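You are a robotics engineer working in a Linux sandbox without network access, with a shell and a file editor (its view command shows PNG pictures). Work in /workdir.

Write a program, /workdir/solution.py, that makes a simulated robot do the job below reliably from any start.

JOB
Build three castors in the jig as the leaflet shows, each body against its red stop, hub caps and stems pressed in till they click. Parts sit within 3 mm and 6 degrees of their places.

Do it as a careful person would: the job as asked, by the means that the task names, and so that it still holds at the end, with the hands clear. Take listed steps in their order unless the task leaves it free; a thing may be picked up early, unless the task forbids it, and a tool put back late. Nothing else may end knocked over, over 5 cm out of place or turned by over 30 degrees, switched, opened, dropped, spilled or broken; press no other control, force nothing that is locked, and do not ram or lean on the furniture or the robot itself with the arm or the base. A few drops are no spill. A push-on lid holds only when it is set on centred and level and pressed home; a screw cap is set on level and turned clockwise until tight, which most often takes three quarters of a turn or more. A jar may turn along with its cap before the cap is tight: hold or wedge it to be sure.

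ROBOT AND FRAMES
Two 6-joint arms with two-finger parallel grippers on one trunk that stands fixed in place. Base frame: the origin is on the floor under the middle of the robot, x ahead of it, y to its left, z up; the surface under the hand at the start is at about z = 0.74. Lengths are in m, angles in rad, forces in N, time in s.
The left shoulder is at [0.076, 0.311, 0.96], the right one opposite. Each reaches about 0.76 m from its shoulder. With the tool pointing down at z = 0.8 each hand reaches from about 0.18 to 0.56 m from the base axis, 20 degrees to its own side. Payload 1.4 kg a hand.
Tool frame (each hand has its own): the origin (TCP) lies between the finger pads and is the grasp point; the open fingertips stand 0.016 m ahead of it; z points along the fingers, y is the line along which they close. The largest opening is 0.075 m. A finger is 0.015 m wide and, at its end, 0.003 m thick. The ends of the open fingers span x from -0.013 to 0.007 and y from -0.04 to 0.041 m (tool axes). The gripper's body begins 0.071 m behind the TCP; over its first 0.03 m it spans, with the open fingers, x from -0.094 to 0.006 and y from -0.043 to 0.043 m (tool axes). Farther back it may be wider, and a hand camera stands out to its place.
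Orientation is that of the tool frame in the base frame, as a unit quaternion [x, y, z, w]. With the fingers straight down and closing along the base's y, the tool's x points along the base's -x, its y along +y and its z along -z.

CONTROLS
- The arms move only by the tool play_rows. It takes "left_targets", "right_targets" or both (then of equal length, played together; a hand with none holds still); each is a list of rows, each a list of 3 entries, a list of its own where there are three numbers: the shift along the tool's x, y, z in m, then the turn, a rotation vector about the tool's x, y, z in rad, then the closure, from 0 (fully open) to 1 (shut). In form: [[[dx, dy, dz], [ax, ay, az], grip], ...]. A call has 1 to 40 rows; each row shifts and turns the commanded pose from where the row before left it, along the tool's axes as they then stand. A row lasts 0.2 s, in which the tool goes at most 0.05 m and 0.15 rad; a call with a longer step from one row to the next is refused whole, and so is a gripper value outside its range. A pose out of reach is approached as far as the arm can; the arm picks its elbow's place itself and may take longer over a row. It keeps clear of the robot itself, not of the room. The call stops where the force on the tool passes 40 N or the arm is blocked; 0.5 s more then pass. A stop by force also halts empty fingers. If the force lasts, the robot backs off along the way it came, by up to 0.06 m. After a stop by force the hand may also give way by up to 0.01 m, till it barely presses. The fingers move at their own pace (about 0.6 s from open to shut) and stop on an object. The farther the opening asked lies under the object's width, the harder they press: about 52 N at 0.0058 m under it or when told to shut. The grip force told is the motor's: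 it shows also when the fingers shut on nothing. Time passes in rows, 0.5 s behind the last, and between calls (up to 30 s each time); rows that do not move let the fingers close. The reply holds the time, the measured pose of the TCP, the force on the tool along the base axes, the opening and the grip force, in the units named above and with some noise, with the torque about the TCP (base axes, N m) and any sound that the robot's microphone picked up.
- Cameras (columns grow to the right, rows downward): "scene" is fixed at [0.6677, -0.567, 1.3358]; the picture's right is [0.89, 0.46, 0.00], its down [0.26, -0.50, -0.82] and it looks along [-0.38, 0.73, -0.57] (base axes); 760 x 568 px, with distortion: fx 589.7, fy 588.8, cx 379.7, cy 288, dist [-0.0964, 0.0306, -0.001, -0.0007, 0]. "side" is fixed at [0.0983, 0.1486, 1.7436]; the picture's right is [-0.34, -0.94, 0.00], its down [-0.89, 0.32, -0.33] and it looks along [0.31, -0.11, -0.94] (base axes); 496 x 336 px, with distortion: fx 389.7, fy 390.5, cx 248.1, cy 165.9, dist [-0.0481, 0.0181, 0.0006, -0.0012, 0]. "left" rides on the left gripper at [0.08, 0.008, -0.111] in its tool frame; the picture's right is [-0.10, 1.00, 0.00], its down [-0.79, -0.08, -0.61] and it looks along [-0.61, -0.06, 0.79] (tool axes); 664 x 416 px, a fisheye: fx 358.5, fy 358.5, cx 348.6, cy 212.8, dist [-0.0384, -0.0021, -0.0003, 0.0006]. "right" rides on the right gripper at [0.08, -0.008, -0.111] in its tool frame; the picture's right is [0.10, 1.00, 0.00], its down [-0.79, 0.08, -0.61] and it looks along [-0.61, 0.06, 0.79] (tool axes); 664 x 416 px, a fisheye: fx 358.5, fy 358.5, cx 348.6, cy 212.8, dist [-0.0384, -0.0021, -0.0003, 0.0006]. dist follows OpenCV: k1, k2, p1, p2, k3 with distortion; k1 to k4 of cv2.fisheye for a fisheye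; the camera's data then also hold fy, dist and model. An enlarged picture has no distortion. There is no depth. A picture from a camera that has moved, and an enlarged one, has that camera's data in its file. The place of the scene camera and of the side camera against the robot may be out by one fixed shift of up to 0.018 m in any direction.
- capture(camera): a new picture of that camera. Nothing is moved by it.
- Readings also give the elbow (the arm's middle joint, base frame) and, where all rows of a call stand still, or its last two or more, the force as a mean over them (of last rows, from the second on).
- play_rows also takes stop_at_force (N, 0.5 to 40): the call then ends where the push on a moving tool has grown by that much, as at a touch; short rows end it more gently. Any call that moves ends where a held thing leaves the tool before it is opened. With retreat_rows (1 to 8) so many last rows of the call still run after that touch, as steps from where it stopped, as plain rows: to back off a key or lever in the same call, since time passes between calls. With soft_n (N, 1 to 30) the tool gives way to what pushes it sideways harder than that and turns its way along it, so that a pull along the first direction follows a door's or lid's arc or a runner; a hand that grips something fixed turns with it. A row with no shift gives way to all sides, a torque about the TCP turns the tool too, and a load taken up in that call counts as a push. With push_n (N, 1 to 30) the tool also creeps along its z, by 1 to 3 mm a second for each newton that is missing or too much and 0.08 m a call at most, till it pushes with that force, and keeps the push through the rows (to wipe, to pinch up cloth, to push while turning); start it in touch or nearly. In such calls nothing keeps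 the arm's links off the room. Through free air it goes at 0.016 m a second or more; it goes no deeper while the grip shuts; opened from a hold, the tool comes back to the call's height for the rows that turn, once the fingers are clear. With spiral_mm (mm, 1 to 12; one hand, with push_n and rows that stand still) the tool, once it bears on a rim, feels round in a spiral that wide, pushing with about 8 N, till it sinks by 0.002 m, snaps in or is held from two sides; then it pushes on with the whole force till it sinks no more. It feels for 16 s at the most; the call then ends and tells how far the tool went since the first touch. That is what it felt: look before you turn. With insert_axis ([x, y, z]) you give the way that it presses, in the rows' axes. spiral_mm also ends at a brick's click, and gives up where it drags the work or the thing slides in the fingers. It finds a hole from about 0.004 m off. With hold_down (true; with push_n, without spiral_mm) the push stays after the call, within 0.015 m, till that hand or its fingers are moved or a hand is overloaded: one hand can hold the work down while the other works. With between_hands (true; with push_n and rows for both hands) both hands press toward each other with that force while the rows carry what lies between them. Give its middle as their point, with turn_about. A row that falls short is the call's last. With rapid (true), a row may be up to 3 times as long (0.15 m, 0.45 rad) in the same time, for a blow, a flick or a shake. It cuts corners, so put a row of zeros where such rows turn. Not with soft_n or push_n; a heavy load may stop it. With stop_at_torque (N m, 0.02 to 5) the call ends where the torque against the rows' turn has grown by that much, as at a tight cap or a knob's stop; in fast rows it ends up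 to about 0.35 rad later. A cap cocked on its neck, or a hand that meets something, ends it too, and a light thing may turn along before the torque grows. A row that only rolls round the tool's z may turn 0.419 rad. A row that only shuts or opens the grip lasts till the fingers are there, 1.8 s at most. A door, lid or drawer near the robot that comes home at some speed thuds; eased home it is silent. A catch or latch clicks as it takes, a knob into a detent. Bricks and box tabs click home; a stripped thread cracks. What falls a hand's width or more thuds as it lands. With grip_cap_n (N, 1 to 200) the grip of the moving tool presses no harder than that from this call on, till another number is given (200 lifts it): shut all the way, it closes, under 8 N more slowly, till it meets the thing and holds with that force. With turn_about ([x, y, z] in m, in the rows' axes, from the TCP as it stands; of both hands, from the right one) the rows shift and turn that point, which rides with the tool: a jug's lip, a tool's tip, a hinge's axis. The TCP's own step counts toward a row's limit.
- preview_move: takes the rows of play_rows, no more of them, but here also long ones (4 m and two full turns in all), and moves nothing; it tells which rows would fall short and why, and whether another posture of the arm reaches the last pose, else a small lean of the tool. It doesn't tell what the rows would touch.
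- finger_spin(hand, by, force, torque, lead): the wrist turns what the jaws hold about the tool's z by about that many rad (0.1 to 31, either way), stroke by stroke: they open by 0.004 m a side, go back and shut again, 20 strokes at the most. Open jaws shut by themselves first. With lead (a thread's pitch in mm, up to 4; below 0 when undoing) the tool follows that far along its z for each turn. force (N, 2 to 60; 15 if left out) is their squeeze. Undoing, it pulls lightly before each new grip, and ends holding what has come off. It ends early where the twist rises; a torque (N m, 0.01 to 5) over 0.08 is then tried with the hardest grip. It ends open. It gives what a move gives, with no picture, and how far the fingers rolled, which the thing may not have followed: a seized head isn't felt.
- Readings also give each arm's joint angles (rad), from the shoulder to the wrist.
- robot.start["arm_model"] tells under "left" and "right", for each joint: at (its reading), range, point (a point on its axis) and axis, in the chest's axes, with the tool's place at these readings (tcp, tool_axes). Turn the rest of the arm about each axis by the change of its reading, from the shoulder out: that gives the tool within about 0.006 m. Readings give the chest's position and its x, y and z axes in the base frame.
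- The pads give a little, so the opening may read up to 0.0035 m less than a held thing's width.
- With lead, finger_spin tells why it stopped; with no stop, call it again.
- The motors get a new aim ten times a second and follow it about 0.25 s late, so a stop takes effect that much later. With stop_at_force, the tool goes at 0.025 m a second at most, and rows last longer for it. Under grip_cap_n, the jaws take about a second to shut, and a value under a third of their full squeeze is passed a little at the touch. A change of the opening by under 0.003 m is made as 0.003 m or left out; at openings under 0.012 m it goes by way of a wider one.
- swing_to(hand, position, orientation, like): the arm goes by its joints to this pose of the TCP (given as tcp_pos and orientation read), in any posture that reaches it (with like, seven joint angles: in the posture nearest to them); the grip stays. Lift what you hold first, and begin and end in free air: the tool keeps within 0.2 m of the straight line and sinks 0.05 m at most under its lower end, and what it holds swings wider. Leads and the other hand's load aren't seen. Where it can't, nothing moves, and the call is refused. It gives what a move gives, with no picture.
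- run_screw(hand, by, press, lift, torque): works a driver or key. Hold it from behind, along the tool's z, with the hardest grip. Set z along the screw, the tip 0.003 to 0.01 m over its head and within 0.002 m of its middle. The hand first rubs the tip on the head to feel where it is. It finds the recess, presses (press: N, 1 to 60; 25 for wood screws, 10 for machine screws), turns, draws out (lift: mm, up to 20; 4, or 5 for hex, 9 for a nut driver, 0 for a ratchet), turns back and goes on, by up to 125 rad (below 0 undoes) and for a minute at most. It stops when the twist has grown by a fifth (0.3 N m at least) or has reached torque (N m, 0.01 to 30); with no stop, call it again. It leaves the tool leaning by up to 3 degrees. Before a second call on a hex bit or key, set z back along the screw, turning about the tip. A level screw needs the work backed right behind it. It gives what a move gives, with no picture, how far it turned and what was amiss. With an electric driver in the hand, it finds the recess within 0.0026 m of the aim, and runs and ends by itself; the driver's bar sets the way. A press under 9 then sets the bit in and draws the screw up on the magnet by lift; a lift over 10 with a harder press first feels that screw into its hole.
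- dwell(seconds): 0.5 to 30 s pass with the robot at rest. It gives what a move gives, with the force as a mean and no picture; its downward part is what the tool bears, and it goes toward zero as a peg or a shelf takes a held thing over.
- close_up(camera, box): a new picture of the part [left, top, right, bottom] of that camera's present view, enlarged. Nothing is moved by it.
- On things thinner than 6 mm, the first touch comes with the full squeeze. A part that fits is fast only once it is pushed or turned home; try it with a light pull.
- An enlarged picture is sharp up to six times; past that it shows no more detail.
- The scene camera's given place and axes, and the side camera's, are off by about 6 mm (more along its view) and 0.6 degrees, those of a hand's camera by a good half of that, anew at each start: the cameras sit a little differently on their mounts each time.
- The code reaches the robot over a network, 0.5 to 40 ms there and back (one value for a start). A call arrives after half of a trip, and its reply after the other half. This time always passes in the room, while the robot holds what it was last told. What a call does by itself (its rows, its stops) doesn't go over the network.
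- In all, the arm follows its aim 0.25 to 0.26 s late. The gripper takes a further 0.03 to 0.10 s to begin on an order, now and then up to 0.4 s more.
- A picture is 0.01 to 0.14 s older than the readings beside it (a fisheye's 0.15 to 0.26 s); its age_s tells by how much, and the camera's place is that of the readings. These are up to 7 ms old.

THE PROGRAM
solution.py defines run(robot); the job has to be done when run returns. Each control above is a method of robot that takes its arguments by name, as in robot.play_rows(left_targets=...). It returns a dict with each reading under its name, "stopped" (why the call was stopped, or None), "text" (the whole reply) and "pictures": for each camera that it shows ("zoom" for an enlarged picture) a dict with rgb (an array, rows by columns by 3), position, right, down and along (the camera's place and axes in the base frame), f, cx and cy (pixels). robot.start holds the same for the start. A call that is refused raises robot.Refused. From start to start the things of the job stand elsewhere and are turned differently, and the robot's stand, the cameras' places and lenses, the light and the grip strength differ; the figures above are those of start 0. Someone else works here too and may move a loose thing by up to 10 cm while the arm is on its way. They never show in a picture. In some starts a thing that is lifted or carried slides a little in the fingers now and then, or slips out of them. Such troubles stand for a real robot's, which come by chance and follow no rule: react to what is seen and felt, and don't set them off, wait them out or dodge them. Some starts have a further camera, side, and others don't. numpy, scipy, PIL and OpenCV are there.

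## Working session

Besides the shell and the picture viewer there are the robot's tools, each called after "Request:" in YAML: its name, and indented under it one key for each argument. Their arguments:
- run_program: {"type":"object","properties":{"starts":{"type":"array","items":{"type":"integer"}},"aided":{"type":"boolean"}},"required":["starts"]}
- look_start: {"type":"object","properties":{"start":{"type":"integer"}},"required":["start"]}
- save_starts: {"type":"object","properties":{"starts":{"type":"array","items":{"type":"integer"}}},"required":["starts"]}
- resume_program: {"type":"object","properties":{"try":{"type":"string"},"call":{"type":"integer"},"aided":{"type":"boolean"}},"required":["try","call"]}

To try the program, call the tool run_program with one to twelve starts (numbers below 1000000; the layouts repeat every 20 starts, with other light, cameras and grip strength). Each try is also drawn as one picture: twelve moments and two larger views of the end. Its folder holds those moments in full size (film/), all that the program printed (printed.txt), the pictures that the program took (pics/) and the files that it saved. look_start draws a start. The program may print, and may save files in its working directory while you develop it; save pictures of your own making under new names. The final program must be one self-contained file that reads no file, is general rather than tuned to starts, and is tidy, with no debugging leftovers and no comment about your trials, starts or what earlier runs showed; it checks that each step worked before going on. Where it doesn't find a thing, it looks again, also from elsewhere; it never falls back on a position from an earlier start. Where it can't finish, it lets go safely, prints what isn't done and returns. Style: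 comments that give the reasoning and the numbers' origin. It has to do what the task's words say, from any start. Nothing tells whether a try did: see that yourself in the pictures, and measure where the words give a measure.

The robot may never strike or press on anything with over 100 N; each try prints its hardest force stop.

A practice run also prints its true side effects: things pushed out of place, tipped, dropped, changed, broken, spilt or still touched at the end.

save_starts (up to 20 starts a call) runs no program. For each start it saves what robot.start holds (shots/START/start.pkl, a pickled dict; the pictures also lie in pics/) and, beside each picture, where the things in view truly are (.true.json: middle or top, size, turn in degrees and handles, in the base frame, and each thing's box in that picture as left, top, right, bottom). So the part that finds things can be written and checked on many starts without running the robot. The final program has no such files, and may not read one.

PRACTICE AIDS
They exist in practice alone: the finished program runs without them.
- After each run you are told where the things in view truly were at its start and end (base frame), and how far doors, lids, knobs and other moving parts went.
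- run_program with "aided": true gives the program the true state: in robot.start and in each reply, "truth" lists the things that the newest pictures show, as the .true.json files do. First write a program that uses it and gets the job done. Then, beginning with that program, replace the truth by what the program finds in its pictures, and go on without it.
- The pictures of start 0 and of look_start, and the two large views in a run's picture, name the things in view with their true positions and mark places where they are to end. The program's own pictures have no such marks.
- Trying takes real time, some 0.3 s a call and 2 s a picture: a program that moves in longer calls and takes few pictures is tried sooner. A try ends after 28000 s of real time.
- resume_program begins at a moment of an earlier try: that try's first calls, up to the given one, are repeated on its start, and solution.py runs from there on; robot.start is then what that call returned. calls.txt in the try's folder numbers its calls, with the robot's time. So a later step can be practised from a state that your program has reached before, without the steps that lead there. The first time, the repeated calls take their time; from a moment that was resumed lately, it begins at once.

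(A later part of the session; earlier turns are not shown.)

View /workdir/tmp/ov.png

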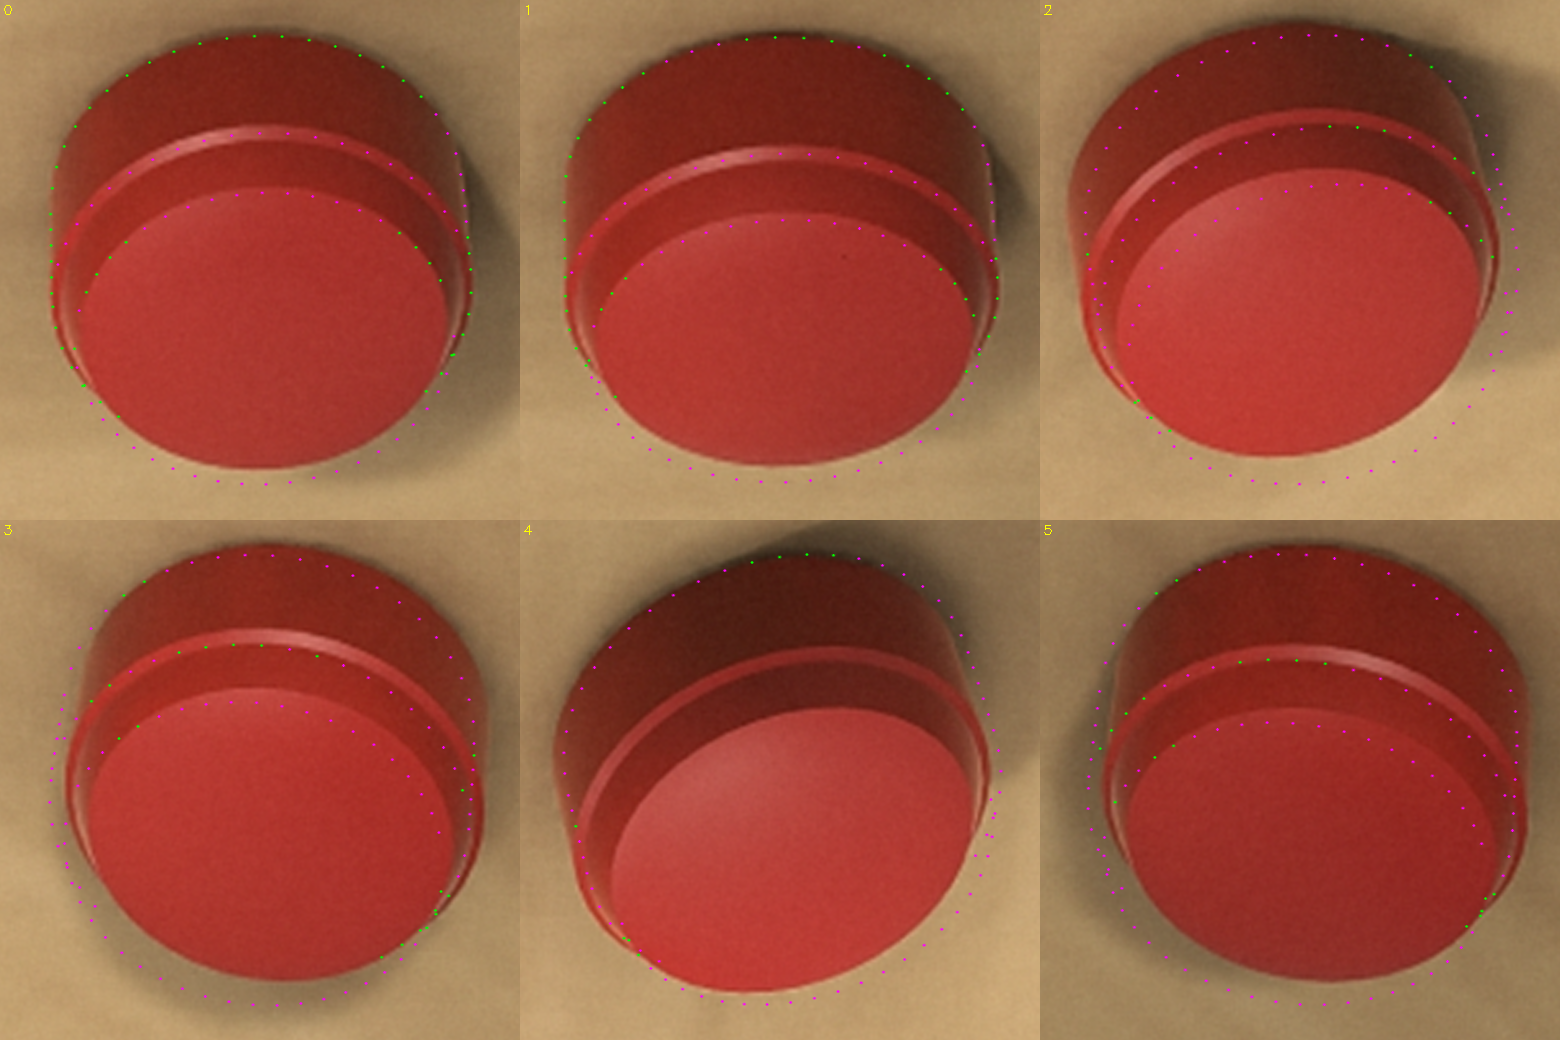

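```bash
cd /workdir && wc -l src/*.py dev/*.py && cat src/00_head.py src/10_shapes.py
```

```text
  102 src/00_head.py
  254 src/10_shapes.py
  182 src/20_vision.py
   49 src/25_search.py
  283 src/30_arm.py
  226 src/40_bench.py
  278 src/50_handling.py
  171 src/60_job.py
   73 dev/base.py
   35 dev/cam.py
   20 dev/e1.py
   33 dev/e2.py
   43 dev/e3.py
   34 dev/e4.py
   36 dev/e5.py
   28 dev/e6.py
   46 dev/hooks.py
   15 dev/x1.py
   19 dev/x2.py
   22 dev/x3.py
   26 dev/x4.py
 1975 total
"""Builds three castors in the jig, in the order of the leaflet."""
import itertools

import cv2
import numpy as np
from scipy.spatial import ConvexHull
from scipy.spatial.transform import Rotation

MM = 0.001
DEG = np.pi / 180
EX, EY, EZ = np.eye(3)


# ---------------------------------------------------------------- rigid motions

def pose(R=np.eye(3), p=(0, 0, 0)):
    T = np.eye(4)
    T[:3, :3], T[:3, 3] = R, p
    return T


def shift(x, y, z):
    return pose(p=(x, y, z))


def moved(T, d):
    """T carried along by d, which is given in the frame that T is given in."""
    return pose(T[:3, :3], T[:3, 3] + d)


def inv(T):
    return pose(T[:3, :3].T, -T[:3, :3].T @ T[:3, 3])


def skew(v):
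    return np.array([[0, -v[2], v[1]], [v[2], 0, -v[0]], [-v[1], v[0], 0]])


def rot(v):
    return cv2.Rodrigues(np.array(v, float))[0]


def rotvec(R):
    return Rotation.from_matrix(R).as_rotvec()


def nudge(x):
    """The motion that six small numbers (shift, turn) stand for."""
    return pose(rot(x[3:]), x[:3])


def gap(A, B):
    """The six numbers with B = A @ nudge(...)."""
    D = inv(A) @ B
    return np.r_[D[:3, 3], rotvec(D[:3, :3])]


def adjoint(T):
    """Carries a nudge from T's own frame into the frame that T is given in."""
    R = T[:3, :3]
    return np.block([[R, skew(T[:3, 3]) @ R], [np.zeros((3, 3)), R]])


def apply(T, P):
    return np.asarray(P, float) @ T[:3, :3].T + T[:3, 3]


def unit(v):
    return v / (np.linalg.norm(v, axis=-1, keepdims=True) + 1e-12)


def norm(v):
    return float(np.linalg.norm(v))


def wrap(a):
    return (a + np.pi) % (2 * np.pi) - np.pi


def heading(v):
    return float(np.arctan2(v[1], v[0]))


def nearest_rotation(M):
    U, _, V = np.linalg.svd(M)
    return U @ V


def swing(a, b):
    """The shortest turn that takes direction a to direction b."""
    c = np.cross(a, b)
    return rot(unit(c) * np.arctan2(norm(c), np.dot(a, b)))


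def flat(x, y, z, yaw=0.0):
    return pose(rot(EZ * yaw), (x, y, z))


def spread(shift_sd, turn_sd):
    """Root of a pose's covariance, from standard deviations along and about its axes."""
    return np.diag(np.r_[np.broadcast_to(shift_sd, 3), np.broadcast_to(turn_sd, 3)])


# ---------------------------------------------------------------- shapes
# All sizes were measured in enlarged pictures of the hand's camera, scaled by the 50 mm wheel.

# What an edge is known by: weights on the step of log R, G, B from outside to inside, and the step
# that counts in full. Ratios of colours hardly change with shadow, exposure or colour cast.
ANY, BLUE, RED, DARK, GREY, BRASS, LIGHT = range(7)
EDGE_WEIGHTS = np.array([[0, 0, 0], [-1, 0, 1], [1, -1, 0], [-1 / 3] * 3, [-1, 0, 1], [1, 0, -1], [1 / 3] * 3])
EDGE_STEP = np.array([0.20, 0.35, 0.40, 0.30, 0.25, 0.35, 0.25])


class Solid:
    """A convex piece. It hides what is behind it, and the hands keep clear of it."""

    def __init__(self, corners, pitch=4 * MM):
        hull = ConvexHull(corners)
        self.planes = np.unique(np.round(hull.equations, 6), axis=0)
        self.corners = hull.points[hull.vertices]
        self.middle = (self.corners.min(0) + self.corners.max(0)) / 2
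        self.radius = np.linalg.norm(self.corners - self.middle, axis=1).max()
        points = [self.corners]
        for i, others in enumerate(hull.neighbors):
            for k, j in enumerate(others):
                if j > i and hull.equations[i, :3] @ hull.equations[j, :3] < 0.999:
                    a, b = hull.points[np.delete(hull.simplices[i], k)]
                    points.append(np.linspace(a, b, int(norm(b - a) / pitch) + 2)[1:-1])
        self.points = np.vstack(points)

    def distance(self, P):
        return (P @ self.planes[:, :3].T + self.planes[:, 3]).max(-1)

    def blocks(self, eye, P, margin):
        a = self.planes[:, :3] @ eye + self.planes[:, 3] - margin
        b = P @ self.planes[:, :3].T + self.planes[:, 3] - margin
        t = a / np.where(np.abs(a - b) < 1e-12, 1e-12, a - b)
        enter = np.where((a > 0) & (b <= 0), t, 0).max(1)
        leave = np.where((a <= 0) & (b > 0), t, 1).min(1)
        return (enter < leave) & ~((a > 0) & (b > 0)).any(1)


def drum(r, z0, z1, x=0.0, y=0.0):
    a = np.arange(16) * np.pi / 8
    return Solid(MM * np.array([(x + r * np.cos(t), y + r * np.sin(t), z) for t in a for z in (z0, z1)]))


def block(x0, x1, y0, y1, z0, z1, pitch=4 * MM):
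    return Solid(MM * np.array(list(itertools.product((x0, x1), (y0, y1), (z0, z1))), float), pitch)


class Shape:
    """A thing as the cameras see it: sampled edges, each between two faces, and its solids.

    An edge is an outline where just one of its faces is turned to the eye and a crease where both
    are. Each use is given as (kind of edge, coarsest picture that shows it in mm a pixel) or None.
    """

    def __init__(self, name, solids):
        self.name, self.solids = name, solids
        self.samples, self.limbs = np.zeros((0, 17)), []

    def add(self, P, along, face_a, face_b, outline, crease, group):
        uses = np.r_[outline or (0, 0), crease or (0, 0), group]
        columns = [np.broadcast_to(v, (len(P), 3)) for v in (P * MM, along, face_a, face_b)]
        self.samples = np.vstack([self.samples, np.hstack(columns + [np.tile(uses, (len(P), 1))])])

    def line(self, a, b, face_a, face_b, outline=None, crease=None, n=10, group=0):
        a, b = np.array(a, float), np.array(b, float)
        self.add(np.linspace(a, b, n + 2)[1:-1], unit(b - a), face_a, face_b, outline, crease, group)

    def circle(self, r, z, face_a, face_b, outline=None, crease=None, n=48, at=(0, 0), arc=(0, 360),
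               frame=np.eye(4), group=0):
        """Faces are given as the (radial, axial) parts of their normals."""
        a = np.radians(arc[0] + (np.arange(n) + 0.5) / n * (arc[1] - arc[0]))
        out = np.c_[np.cos(a), np.sin(a), 0 * a]
        R = frame[:3, :3]
        faces = [unit(out * f[0] + EZ * f[1]) @ R.T for f in (face_a, face_b)]
        self.add(apply(frame, out * r + [*at, z]), np.cross(EZ, out) @ R.T, *faces, outline, crease, group)

    def limb(self, r, z0, z1, kind, n=10, group=0):
        """The two sides of a cylinder about z, which wander with the eye."""
        self.limbs.append((r * MM, np.linspace(z0, z1, n) * MM, kind, group))

    def edges(self, eye, mm_per_pixel):
        """Points, tangents, outward directions, kinds and groups of the edges that face the eye."""
        S = self.samples
        P, along, A, B = S[:, :3], S[:, 3:6], S[:, 6:9], S[:, 9:12]
        view = unit(eye - P)
        fa, fb = (A * view).sum(1), (B * view).sum(1)
        outline = (fa * fb <= 0) & (S[:, 13] >= mm_per_pixel)
        # A crease beside a face seen edge-on runs into the next edge, so it needs some width.
        crease = (np.minimum(fa, fb) > 0.12) & (S[:, 15] >= mm_per_pixel)
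        keep = outline | crease
        rows = [np.c_[P, along, np.where(outline[:, None], A + B, A - B),
                      np.where(outline, S[:, 12], S[:, 14]), S[:, 16]][keep]]
        for r, z, kind, group in self.limbs:
            if np.hypot(*eye[:2]) > 1.5 * r:
                for side in (-1, 1):
                    a = heading(eye) + side * np.arccos(r / np.hypot(*eye[:2]))
                    out = np.array([np.cos(a), np.sin(a), 0])
                    rows.append(np.c_[out * r + np.outer(z, EZ), np.tile(np.r_[EZ, out, kind, group], (len(z), 1))])
        E = np.vstack(rows)
        for solid in self.solids:
            E = E[~solid.blocks(eye, E[:, :3], -0.7 * MM)]
        return E[:, :3], E[:, 3:6], E[:, 6:9], E[:, 9].astype(int), E[:, 10].astype(int)


UP, DOWN, OUT, IN, UP_OUT, DOWN_OUT, UP_IN = (0, 1), (0, -1), (1, 0), (-1, 0), (1, 1), (1, -1), (-1, 1)
ALWAYS = 9.0
PITCH = 90 * MM            # between nests, along the jig's y
PLATE = 10.2 * MM          # the jig's frame lies on the board, under the middle nest
BOARD = 8.5 * MM           # the board's top over the table's
NEST_FLOOR = PLATE + 2.8 * MM
AXLE_LENGTH, WHEEL_HEIGHT, BODY_HEIGHT, CAP_HEIGHT, STEM_LENGTH = 63 * MM, 17 * MM, 18 * MM, 12 * MM, 46 * MM
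STEM_PIN = 20 * MM         # the plain end, up to the collar, goes into the body
SOCKET = np.array([-40, -23, 9]) * MM


def jig_shape():
    top = PLATE / MM
    solids = [block(-50, 50, -144, 135, 0, top, 10 * MM)]
    for y in (-90, 0, 90):
        solids.append(block(2.5, 14.5, y - 39, y - 27, top, top + 35.5))
    s = Shape('jig', solids)
    s.rings = [drum(30, top, top + 9.2, y=y) for y in (-90, 0, 90)]
    for k, y in enumerate((-90, 0, 90)):
        ring = dict(at=(0, y), group=k)
        s.circle(29.94, top, OUT, DOWN, (BLUE, ALWAYS), **ring)
        s.circle(29.94, top + 9.2, UP, OUT, (BLUE, ALWAYS), (ANY, 0.25), **ring)
        s.circle(25.55, top + 8.3, UP_IN, IN, None, (ANY, 0.25), **ring)
        s.circle(10.7, top, IN, DOWN, (BLUE, ALWAYS), n=24, **ring)
        # The stop's edges are rounded, which draws its outline in by 0.3 mm.
        corners = [(2.7, y - 38.8), (14.2, y - 38.8), (14.2, y - 27.3), (2.7, y - 27.3)]
        normals = [-EY, EX, EY, -EX]
        for i, (a, b) in enumerate(zip(corners, corners[1:] + corners[:1])):
            s.line((*a, top + 35.3), (*b, top + 35.3), EZ, normals[i], (RED, ALWAYS), n=6, group=k)
            s.line((*a, top + 11), (*a, top + 35), normals[i], normals[i - 1], (RED, ALWAYS), n=10, group=k)
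    return s


def wheel_shape():
    s = Shape('wheel', [drum(25, 1.8, 15.2), drum(23.2, 0, 17)])
    s.circle(20.95, 17, UP, IN, (LIGHT, ALWAYS), (LIGHT, ALWAYS), n=72)
    s.circle(23.2, 17, UP, UP_OUT, (ANY, ALWAYS), None)
    s.circle(25, 15.2, UP_OUT, OUT, (ANY, ALWAYS), (ANY, 0.3))
    s.circle(25, 1.8, OUT, DOWN_OUT, (ANY, ALWAYS))
    s.circle(23.2, 0, DOWN_OUT, DOWN, (ANY, 0.3))
    s.circle(9, 17.1, UP, OUT, (ANY, 0.3), None, n=24)
    s.circle(4.35, 15.9, UP_IN, IN, (LIGHT, 0.3), (LIGHT, 0.3), n=20)
    s.limb(25, 3, 14, ANY, 6)
    return s


def body_shape():
    """Origin in the bore on the underside; the socket looks along -x."""
    a, b = np.array([-26.1, -12.2]), np.array([2.0, -22.3])
    arc = [heading(p) % (2 * np.pi) + side * np.arccos(20 / norm(p)) for p, side in ((b, 1), (a, -1))]
    arc[0] -= 2 * np.pi
    tb, ta = [20 * np.array([np.cos(t), np.sin(t)]) for t in arc]
    rim = [20 * np.array([np.cos(t), np.sin(t)]) for t in np.linspace(*arc, 11)] + [a, b]
    s = Shape('body', [Solid(MM * np.array([(*p, z) for p in rim for z in (0, 18)])), block(-40, 2, -34, -12, 0, 18)])
    s.circle(19.95, 18, UP, OUT, (DARK, ALWAYS), (ANY, 0.3), n=48, arc=np.degrees(arc))
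    s.circle(19.95, 0, OUT, DOWN, (DARK, ALWAYS), n=48, arc=np.degrees(arc))
    chain = [ta, a, (-40, -12.2), (-40, -34), (2, -34), b, tb]
    normals = [unit(np.array([q[1] - p[1], p[0] - q[0], 0])) for p, q in zip(chain, chain[1:])]
    for p, q, face in zip(chain, chain[1:], normals):
        n = int(norm(np.subtract(q, p)) / 1.8)
        s.line((*p, 18), (*q, 18), EZ, face, (DARK, ALWAYS), (ANY, 0.3), n)
        s.line((*p, 0), (*q, 0), face, -EZ, (DARK, ALWAYS), None, n)
    for i in (2, 3, 4):
        corner = np.array(chain[i]) - 0.3 * (normals[i] + normals[i - 1])[:2]
        s.line((*corner, 0), (*corner, 18), normals[i], normals[i - 1], (DARK, ALWAYS), n=8)
    s.circle(4.45, 18, UP, IN, (LIGHT, 0.7), (LIGHT, 0.3), n=24)
    s.circle(5.25, 0, UP, IN, (ANY, 0.3), (ANY, 0.3), n=32, frame=pose(rot(-EY * np.pi / 2), SOCKET / MM), group=1)
    return s


def axle_shape():
    """Origin under the head, z towards the tip."""
    s = Shape('axle', [drum(10, 0, 2.5), drum(4, 0, 63)])
    s.circle(10, 0.3, OUT, DOWN, (ANY, ALWAYS), (ANY, 0.3), n=32, group=1)
    s.circle(10, 2.3, UP, OUT, (ANY, ALWAYS), (ANY, 0.3), n=32, group=1)
    s.circle(4, 62, UP_OUT, OUT, (ANY, ALWAYS), (ANY, 0.3), n=16, group=2)
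    s.circle(3, 63, UP, UP_OUT, (ANY, ALWAYS), (ANY, 0.3), n=16, group=2)
    s.limb(4, 5, 60, ANY, 24)
    return s


def cap_shape():
    s = Shape('cap', [drum(11, 0, 8.5), drum(10, 8, 12)])
    s.circle(10.95, 0.2, OUT, DOWN, (RED, ALWAYS))
    s.circle(10.95, 8.2, UP_OUT, OUT, (RED, 0.3), (ANY, 0.15))
    s.circle(9.85, 11.6, UP, OUT, (RED, ALWAYS), (ANY, 0.15))
    s.limb(11, 1, 7.5, RED, 6)
    return s


def stem_shape():
    """Origin at the end with the brass ring, z towards the plain end."""
    s = Shape('stem', [drum(5.5, 0.5, 24), drum(8, 23.6, 26), drum(5, 26, 45.5)])
    s.circle(4.5, 0, DOWN_OUT, DOWN, (ANY, ALWAYS), (ANY, 0.3), n=20)
    s.circle(5.52, 1, OUT, DOWN_OUT, (ANY, ALWAYS), (ANY, 0.3), n=20)
    s.circle(5.55, 5.05, (1, -0.01), (1, 0.01), None, (BRASS, ALWAYS), n=24, group=1)
    s.circle(5.55, 8.1, (1, 0.01), (1, -0.01), None, (BRASS, ALWAYS), n=24, group=1)
    s.circle(8, 23.8, OUT, DOWN, (ANY, ALWAYS), (ANY, 0.3), n=32)
    s.circle(8, 25.9, UP, OUT, (ANY, ALWAYS), (ANY, 0.3), n=32)
    s.circle(5.02, 45, UP_OUT, OUT, (ANY, ALWAYS), None, n=20, group=2)
    s.circle(4, 46, UP, UP_OUT, (ANY, ALWAYS), None, n=20, group=2)
    s.limb(5.53, 2, 22, ANY, 12)
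    s.limb(5.02, 28, 44, ANY, 10, group=2)
    return s


JIG, WHEEL, BODY, AXLE, CAP, STEM = jig_shape(), wheel_shape(), body_shape(), axle_shape(), cap_shape(), stem_shape()


# A finger's cross-sections in the tool frame: z, x of its back, y of its pad and of its outside (mm).
FINGER = [(16, -6, 0, 2.0), (-13, -32.5, 0.4, 7.5), (-41, -60, 1.8, 18.5), (-71, -94, 2.5, 25)]
FINGER_FRONT = 6
FINGER_TIP = 16 * MM
WIDEST = 75 * MM


def finger_solids(side):
    rings = [[(x, side * y, z) for x in (FINGER_FRONT, back) for y in (pad, outside)] for z, back, pad, outside in FINGER]
    return [Solid(MM * np.array(a + b, float), pitch) for a, b, pitch in zip(rings, rings[1:], (2 * MM, 4 * MM, 6 * MM))]


FINGERS = {side: finger_solids(side) for side in (-1, 1)}
# The slide, the wrist, the camera's boom and the camera (either hand's).
PALM = [block(-96, 8, -43, 43, -93, -71, 8 * MM), block(-125, -13, -33, 33, -250, -93, 15 * MM),
        block(-15, 80, -14, 14, -130, -116, 8 * MM), block(70, 110, -22, 22, -142, -103, 8 * MM)]


def hand_solids(opening):
    """(solid, pose in the tool frame) for the whole hand."""
    return ([(s, shift(0, side * opening / 2, 0)) for side in (-1, 1) for s in FINGERS[side]]
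            + [(s, np.eye(4)) for s in PALM])


def open_fingers_shape():
    """The outline of the wide open fingers, by which the camera's true place on the hand is found."""
    s = Shape('fingers', [])
    outline = [((5.7, 2.3, 14), (5.7, 6.9, -12), (1, 0, 0), (-0.5, 1, 0.2), 16),
               ((5.7, 8.3, -16), (5.7, 17.4, -38), (1, 0, 0), (-0.5, 1, 0.4), 12),
               ((5, 0.45, 15.8), (-5, 0.25, 15.8), (0, -1, 0), (0, 0, 1), 10),
               ((-7, 0, 14.5), (-28, 0.7, -8), (0, -1, 0), (-1, 0, 1), 20)]
    for side in (-1, 1):
        at, flip = EY * side * WIDEST / 2 / MM, np.array([1, side, 1])
        for a, b, face_a, face_b, n in outline:
            s.line(at + flip * a, at + flip * b, flip * face_a, flip * face_b, (DARK, ALWAYS), n=n, group=side)
    return s


OPEN_FINGERS = open_fingers_shape()
```

```bash
cd /workdir && cat src/20_vision.py src/25_search.py
```

```text
# ---------------------------------------------------------------- pictures

class Picture:
    def __init__(self, data):
        self.rgb = np.asarray(data['rgb'], np.float32)
        self.height, self.width = self.rgb.shape[:2]
        self.read_pose = pose(nearest_rotation(np.column_stack([data[k] for k in ('right', 'down', 'along')])),
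                              data['position'])
        self.f = np.array([data['f'], data.get('fy', data['f'])])
        self.centre = np.array([data['cx'], data['cy']])
        self.model, self.k = data.get('model'), data.get('dist')

    def project(self, P):
        """Pixels of points given in the camera's frame (right, down, along)."""
        x, y, z, k = P[..., 0], P[..., 1], P[..., 2], self.k
        if self.model == 'fisheye':
            r = np.hypot(x, y) + 1e-12
            t = np.minimum(np.arctan2(r, z), 1.6)
            s = t * (1 + t**2 * (k[0] + t**2 * (k[1] + t**2 * (k[2] + t**2 * k[3])))) / r
            x, y = x * s, y * s
        else:
            x, y = x / np.maximum(z, MM), y / np.maximum(z, MM)
            if self.model == 'radial':
                r2 = x * x + y * y
                s = 1 + r2 * (k[0] + r2 * (k[1] + r2 * k[4]))
                x, y = (x * s + 2 * k[2] * x * y + k[3] * (r2 + 2 * x * x),
                        y * s + k[2] * (r2 + 2 * y * y) + 2 * k[3] * x * y)
        return np.stack([x, y], -1) * self.f + self.centre

    def rays(self, pixels):
        m = (np.asarray(pixels, float) - self.centre) / self.f
        guess = m.copy()
        for _ in range(10):
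            if self.model == 'fisheye':
                t = np.linalg.norm(guess, axis=-1, keepdims=True)
                ray = np.concatenate([unit(guess) * np.sin(t), np.cos(t)], -1)
            else:
                ray = np.concatenate([guess, np.ones_like(guess[..., :1])], -1)
            guess += m - (self.project(ray) - self.centre) / self.f
        return unit(ray)

    def shows(self, P, border=4):
        u = self.project(P)
        inside = ((u >= border) & (u < [self.width - border, self.height - border])).all(-1)
        # The fisheye's image circle ends about 61 degrees off its axis.
        return inside & (unit(P)[..., 2] > np.cos(60 * DEG))

    def sample(self, pixels):
        grid = np.ascontiguousarray(pixels, np.float32)
        return cv2.remap(self.rgb, grid, None, cv2.INTER_LINEAR, borderMode=cv2.BORDER_REPLICATE)


def hidden(P, cover, margin=0.7 * MM):
    """Which points (camera frame) lie behind any of the (solid, pose in the camera frame) pairs."""
    out = np.zeros(len(P), bool)
    rays, depth = unit(P), np.linalg.norm(P, axis=1)
    for solid, T in cover:
        c, reach = apply(T, solid.middle), solid.radius + margin
        along = rays @ c
        near = ~out & (c @ c - along**2 < reach**2) & (along - reach < depth) & (along + reach > 0)
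        if near.any():
            back = inv(T)
            out[near] = solid.blocks(back[:3, 3], apply(back, P[near]), margin)
    return out


def visible_edges(picture, shape, T, cover):
    """The shape's edges in this picture: points, pixels, outward normals in the picture, kinds, groups."""
    eye = inv(T)[:3, 3]
    P, along, out, kind, group = shape.edges(eye, norm(eye) / picture.f[0] / MM)
    C = apply(T, P)
    keep = picture.shows(C)
    keep[keep] = ~hidden(C[keep], cover)
    P, C, along, out = P[keep], C[keep], along[keep] @ T[:3, :3].T, out[keep] @ T[:3, :3].T
    u = picture.project(C)
    tangent = unit(picture.project(C + 0.1 * MM * along) - u)
    normal = tangent[:, ::-1] * [-1, 1]
    normal *= np.where(((picture.project(C + 0.1 * MM * out) - u) * normal).sum(1) < 0, -1, 1)[:, None]
    return P, u, normal, kind[keep], group[keep]


def edge_candidates(picture, u, normal, kind, reach):
    """For each sample the few best colour steps along its normal: their offsets and merits (0 to 1)."""
    s = np.arange(-np.ceil(reach) - 3, np.ceil(reach) + 3.1, 0.5)
    line = u[:, None] + s[:, None] * normal[:, None]
    tangent = (normal[:, ::-1] * [-1, 1])[:, None]
    colour = sum(picture.sample(line + k * tangent) for k in (-1.2, 0, 1.2)) / 3
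    colour = cv2.GaussianBlur(colour, (9, 1), 1.2)
    # The place is taken from the plain slope, since that of the logarithm leans to the dark side.
    slope = np.linalg.norm(np.gradient(colour, axis=1), axis=2)
    log = np.log(colour + 10)
    step = np.roll(log, 4, 1) - np.roll(log, -4, 1)
    merit = np.where((kind == ANY)[:, None], np.abs(step).max(2), np.einsum('nkc,nc->nk', step, EDGE_WEIGHTS[kind]))
    before, after = np.roll(slope, 1, 1), np.roll(slope, -1, 1)
    peak = (slope >= before) & (slope > after) & (np.abs(s) <= reach)
    merit = np.where(peak, np.maximum(merit / EDGE_STEP[kind][:, None] - 0.2, 0), 0)
    offset = s + 0.25 * (before - after) / np.minimum(before - 2 * slope + after, -1e-6)
    best = np.argsort(-merit, axis=1)[:, :5]
    return np.take_along_axis(offset, best, 1), np.tanh(1.5 * np.take_along_axis(merit, best, 1))


class Fit:
    """A shape's pose in the camera's frame, fitted to the edges in pictures taken from one place.

    T is the pose, cov its covariance (own frame), count the number of edge samples that should
    show and share the part of them that is borne out by the pictures.
    """

    def __init__(self, pictures, shape, guess, root, cover=()):
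        self.pictures, self.shape, self.guess, self.root, self.cover = pictures, shape, guess, root, cover
        self.T, self.cov, self.count, self.share = guess, root @ root.T, 0, 0.0
        self.borne, self.groups = np.zeros(0), np.zeros(0, int)
        z = np.zeros(root.shape[1])
        doubt = np.eye(len(z))
        for stage in range(5):
            found = self.search(z, doubt, 2.5)
            if found is None:
                return
            J, offset, merit, blur = found
            starts = [(z, max(blur / 4, 1.0))]
            if blur > 2.5:
                # The pose is unsure by more than the edges lie apart: set out from the best of many tries.
                tries = np.random.default_rng(stage).normal(size=(300, len(z))) @ doubt.T * 1.2
                width = max(blur / 3, 1.5)
                few = slice(None, None, max(1, len(J) // 150))
                agreed = self.agreement(offset[few] - (tries @ J[few].T)[..., None], merit[few], width).sum(1)
                starts += [(z + tries[i], width) for i in np.argsort(-agreed)[:5]]
            results = [self.settle(J, offset + (J @ z)[:, None], merit, z0, width, max(0.6, blur / 8))
                       for z0, width in starts]
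            _, new, information = max(results, key=lambda r: r[0])
            step = np.abs(J @ (new - z)).max()
            z, doubt = new, doubt * min(0.4, 1.0 / blur if step < 4 else 0.4)
            if blur < 2.5 and step < 0.7:
                break
        found = self.search(z, doubt * 0, 2.5)
        if found is not None:
            self.T, self.cov = guess @ nudge(root @ z), root @ np.linalg.inv(information) @ root.T
            # The same without the guess, for what the pictures tell by themselves.
            self.own_cov = root @ np.linalg.inv(information - 0.999 * np.eye(len(z))) @ root.T
            self.borne = self.agreement(found[1], found[2], 1.0)
            self.count, self.share = len(self.borne), float(self.borne.mean())

    def share_of(self, group):
        return float(self.borne[self.groups == group].mean()) if (self.groups == group).any() else 0.0

    @staticmethod
    def agreement(residual, merit, width):
        return (merit * np.exp(-0.5 * (residual / width)**2)).max(-1)

    def search(self, z, doubt, least):
        T = self.guess @ nudge(self.root @ z)
        parts, groups, blur = [], [], 0.0
        for picture in self.pictures:
            P, u, normal, kind, group = visible_edges(picture, self.shape, T, self.cover)
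            if len(P) < 4:
                continue
            J = np.column_stack([((picture.project(apply(T @ nudge(e), P)) - u) * normal).sum(1)
                                 for e in np.eye(6) * 1e-5]) / 1e-5 @ self.root
            sd = np.percentile(np.linalg.norm(J @ doubt, axis=1), 80)
            parts.append((J, *edge_candidates(picture, u, normal, kind, min(least + 2.5 * sd, 45))))
            groups.append(group)
            blur = max(blur, min(sd, 18))
        if sum(map(len, groups)) < 12:
            return None
        self.groups = np.concatenate(groups)
        return (*[np.vstack(p) for p in zip(*parts)], blur)

    def settle(self, J, offset, merit, z, width, final):
        """Least squares in which each sample leans to its nearest good candidate, ever more narrowly."""
        # Neighbouring samples err alike, so all of them together count as 60 free ones at most.
        worth = min(1.0, 60 / len(J))
        for w in np.r_[np.geomspace(max(width, final), final, 6), final, final]:
            residual = offset - (J @ z)[:, None]
            lean = merit * np.exp(-0.5 * (residual / (1.5 * w))**2)
            lean /= lean.sum(1, keepdims=True) + 0.15
            scale = worth / min(w, 1.5)**2
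            information = scale * (J.T * lean.sum(1)) @ J + np.eye(len(z))
            z = z + np.linalg.solve(information, scale * J.T @ (lean * residual).sum(1) - z)
        score = worth * self.agreement(offset - (J @ z)[:, None], merit, 1.5 * final).sum() - 0.25 * z @ z
        return score, z, information


# ---------------------------------------------------------------- searching

TABLE_Z = 0.74    # in the base frame, as the task gives it; only the first search leans on it


def ground_grid(x0, x1, y0, y1, step, z):
    x, y = np.meshgrid(np.arange(x0, x1, step), np.arange(y0, y1, step))
    return np.stack([x, y, np.full_like(x, z)], -1)


def peaks(score, count, apart):
    """Index pairs of the highest spots of a map, at least so many cells apart."""
    score, out = score.copy(), []
    for _ in range(count):
        i, j = np.unravel_index(np.argmax(score), score.shape)
        out.append((i, j))
        score[max(i - apart, 0):i + apart + 1, max(j - apart, 0):j + apart + 1] = -np.inf
    return out


def find_jig(picture, camera, cover=()):
    """The best Fit of the jig anywhere in a picture whose camera is roughly at this base frame pose."""
    step = 3 * MM
    grid = ground_grid(0.1, 0.9, -0.55, 0.65, step, TABLE_Z + BOARD + PLATE + 6 * MM)
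    P = apply(inv(camera), grid)
    colour = np.log(picture.sample(picture.project(P)) + 10)
    blue = np.clip(colour[..., 2] - colour[..., 0], 0, 1) * picture.shows(P)
    r = np.hypot(*np.mgrid[-14:15, -14:15]) * step / MM

    def mean(low, high):
        band = ((r >= low) & (r < high)).astype(np.float32)
        return cv2.filter2D(blue.astype(np.float32), -1, band / band.sum())

    # A nest is a blue ring, round a bare middle, on a bare plate; a blue floor has neither.
    ring = cv2.dilate(np.clip(mean(13, 28) - 0.75 * mean(33, 42) - 0.25 * mean(0, 8), 0, None), np.ones((3, 3)))
    yaws = np.arange(-90, 90, 4) * DEG
    rows = []
    for yaw in yaws:
        d = np.array([-np.sin(yaw), np.cos(yaw)]) * PITCH / step
        rows.append(sum(np.sqrt(cv2.warpAffine(ring, np.c_[np.eye(2), k * d], ring.shape[::-1])) for k in (-1, 0, 1)))
    rows = np.array(rows)
    fits = []
    for i, j in peaks(rows.max(0), 3, 12):
        for about in (0, np.pi):
            guess = inv(camera) @ flat(*grid[i, j, :2], TABLE_Z + BOARD, yaws[rows[:, i, j].argmax()] + about)
            depth = np.r_[unit(inv(guess)[:3, 3]) * 15 * MM, 0, 0, 0]
            fits.append(Fit([picture], JIG, guess, np.c_[spread(3 * MM, 2.5 * DEG), depth], cover))
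    return max(fits, key=lambda f: f.share**2 * f.count)
```

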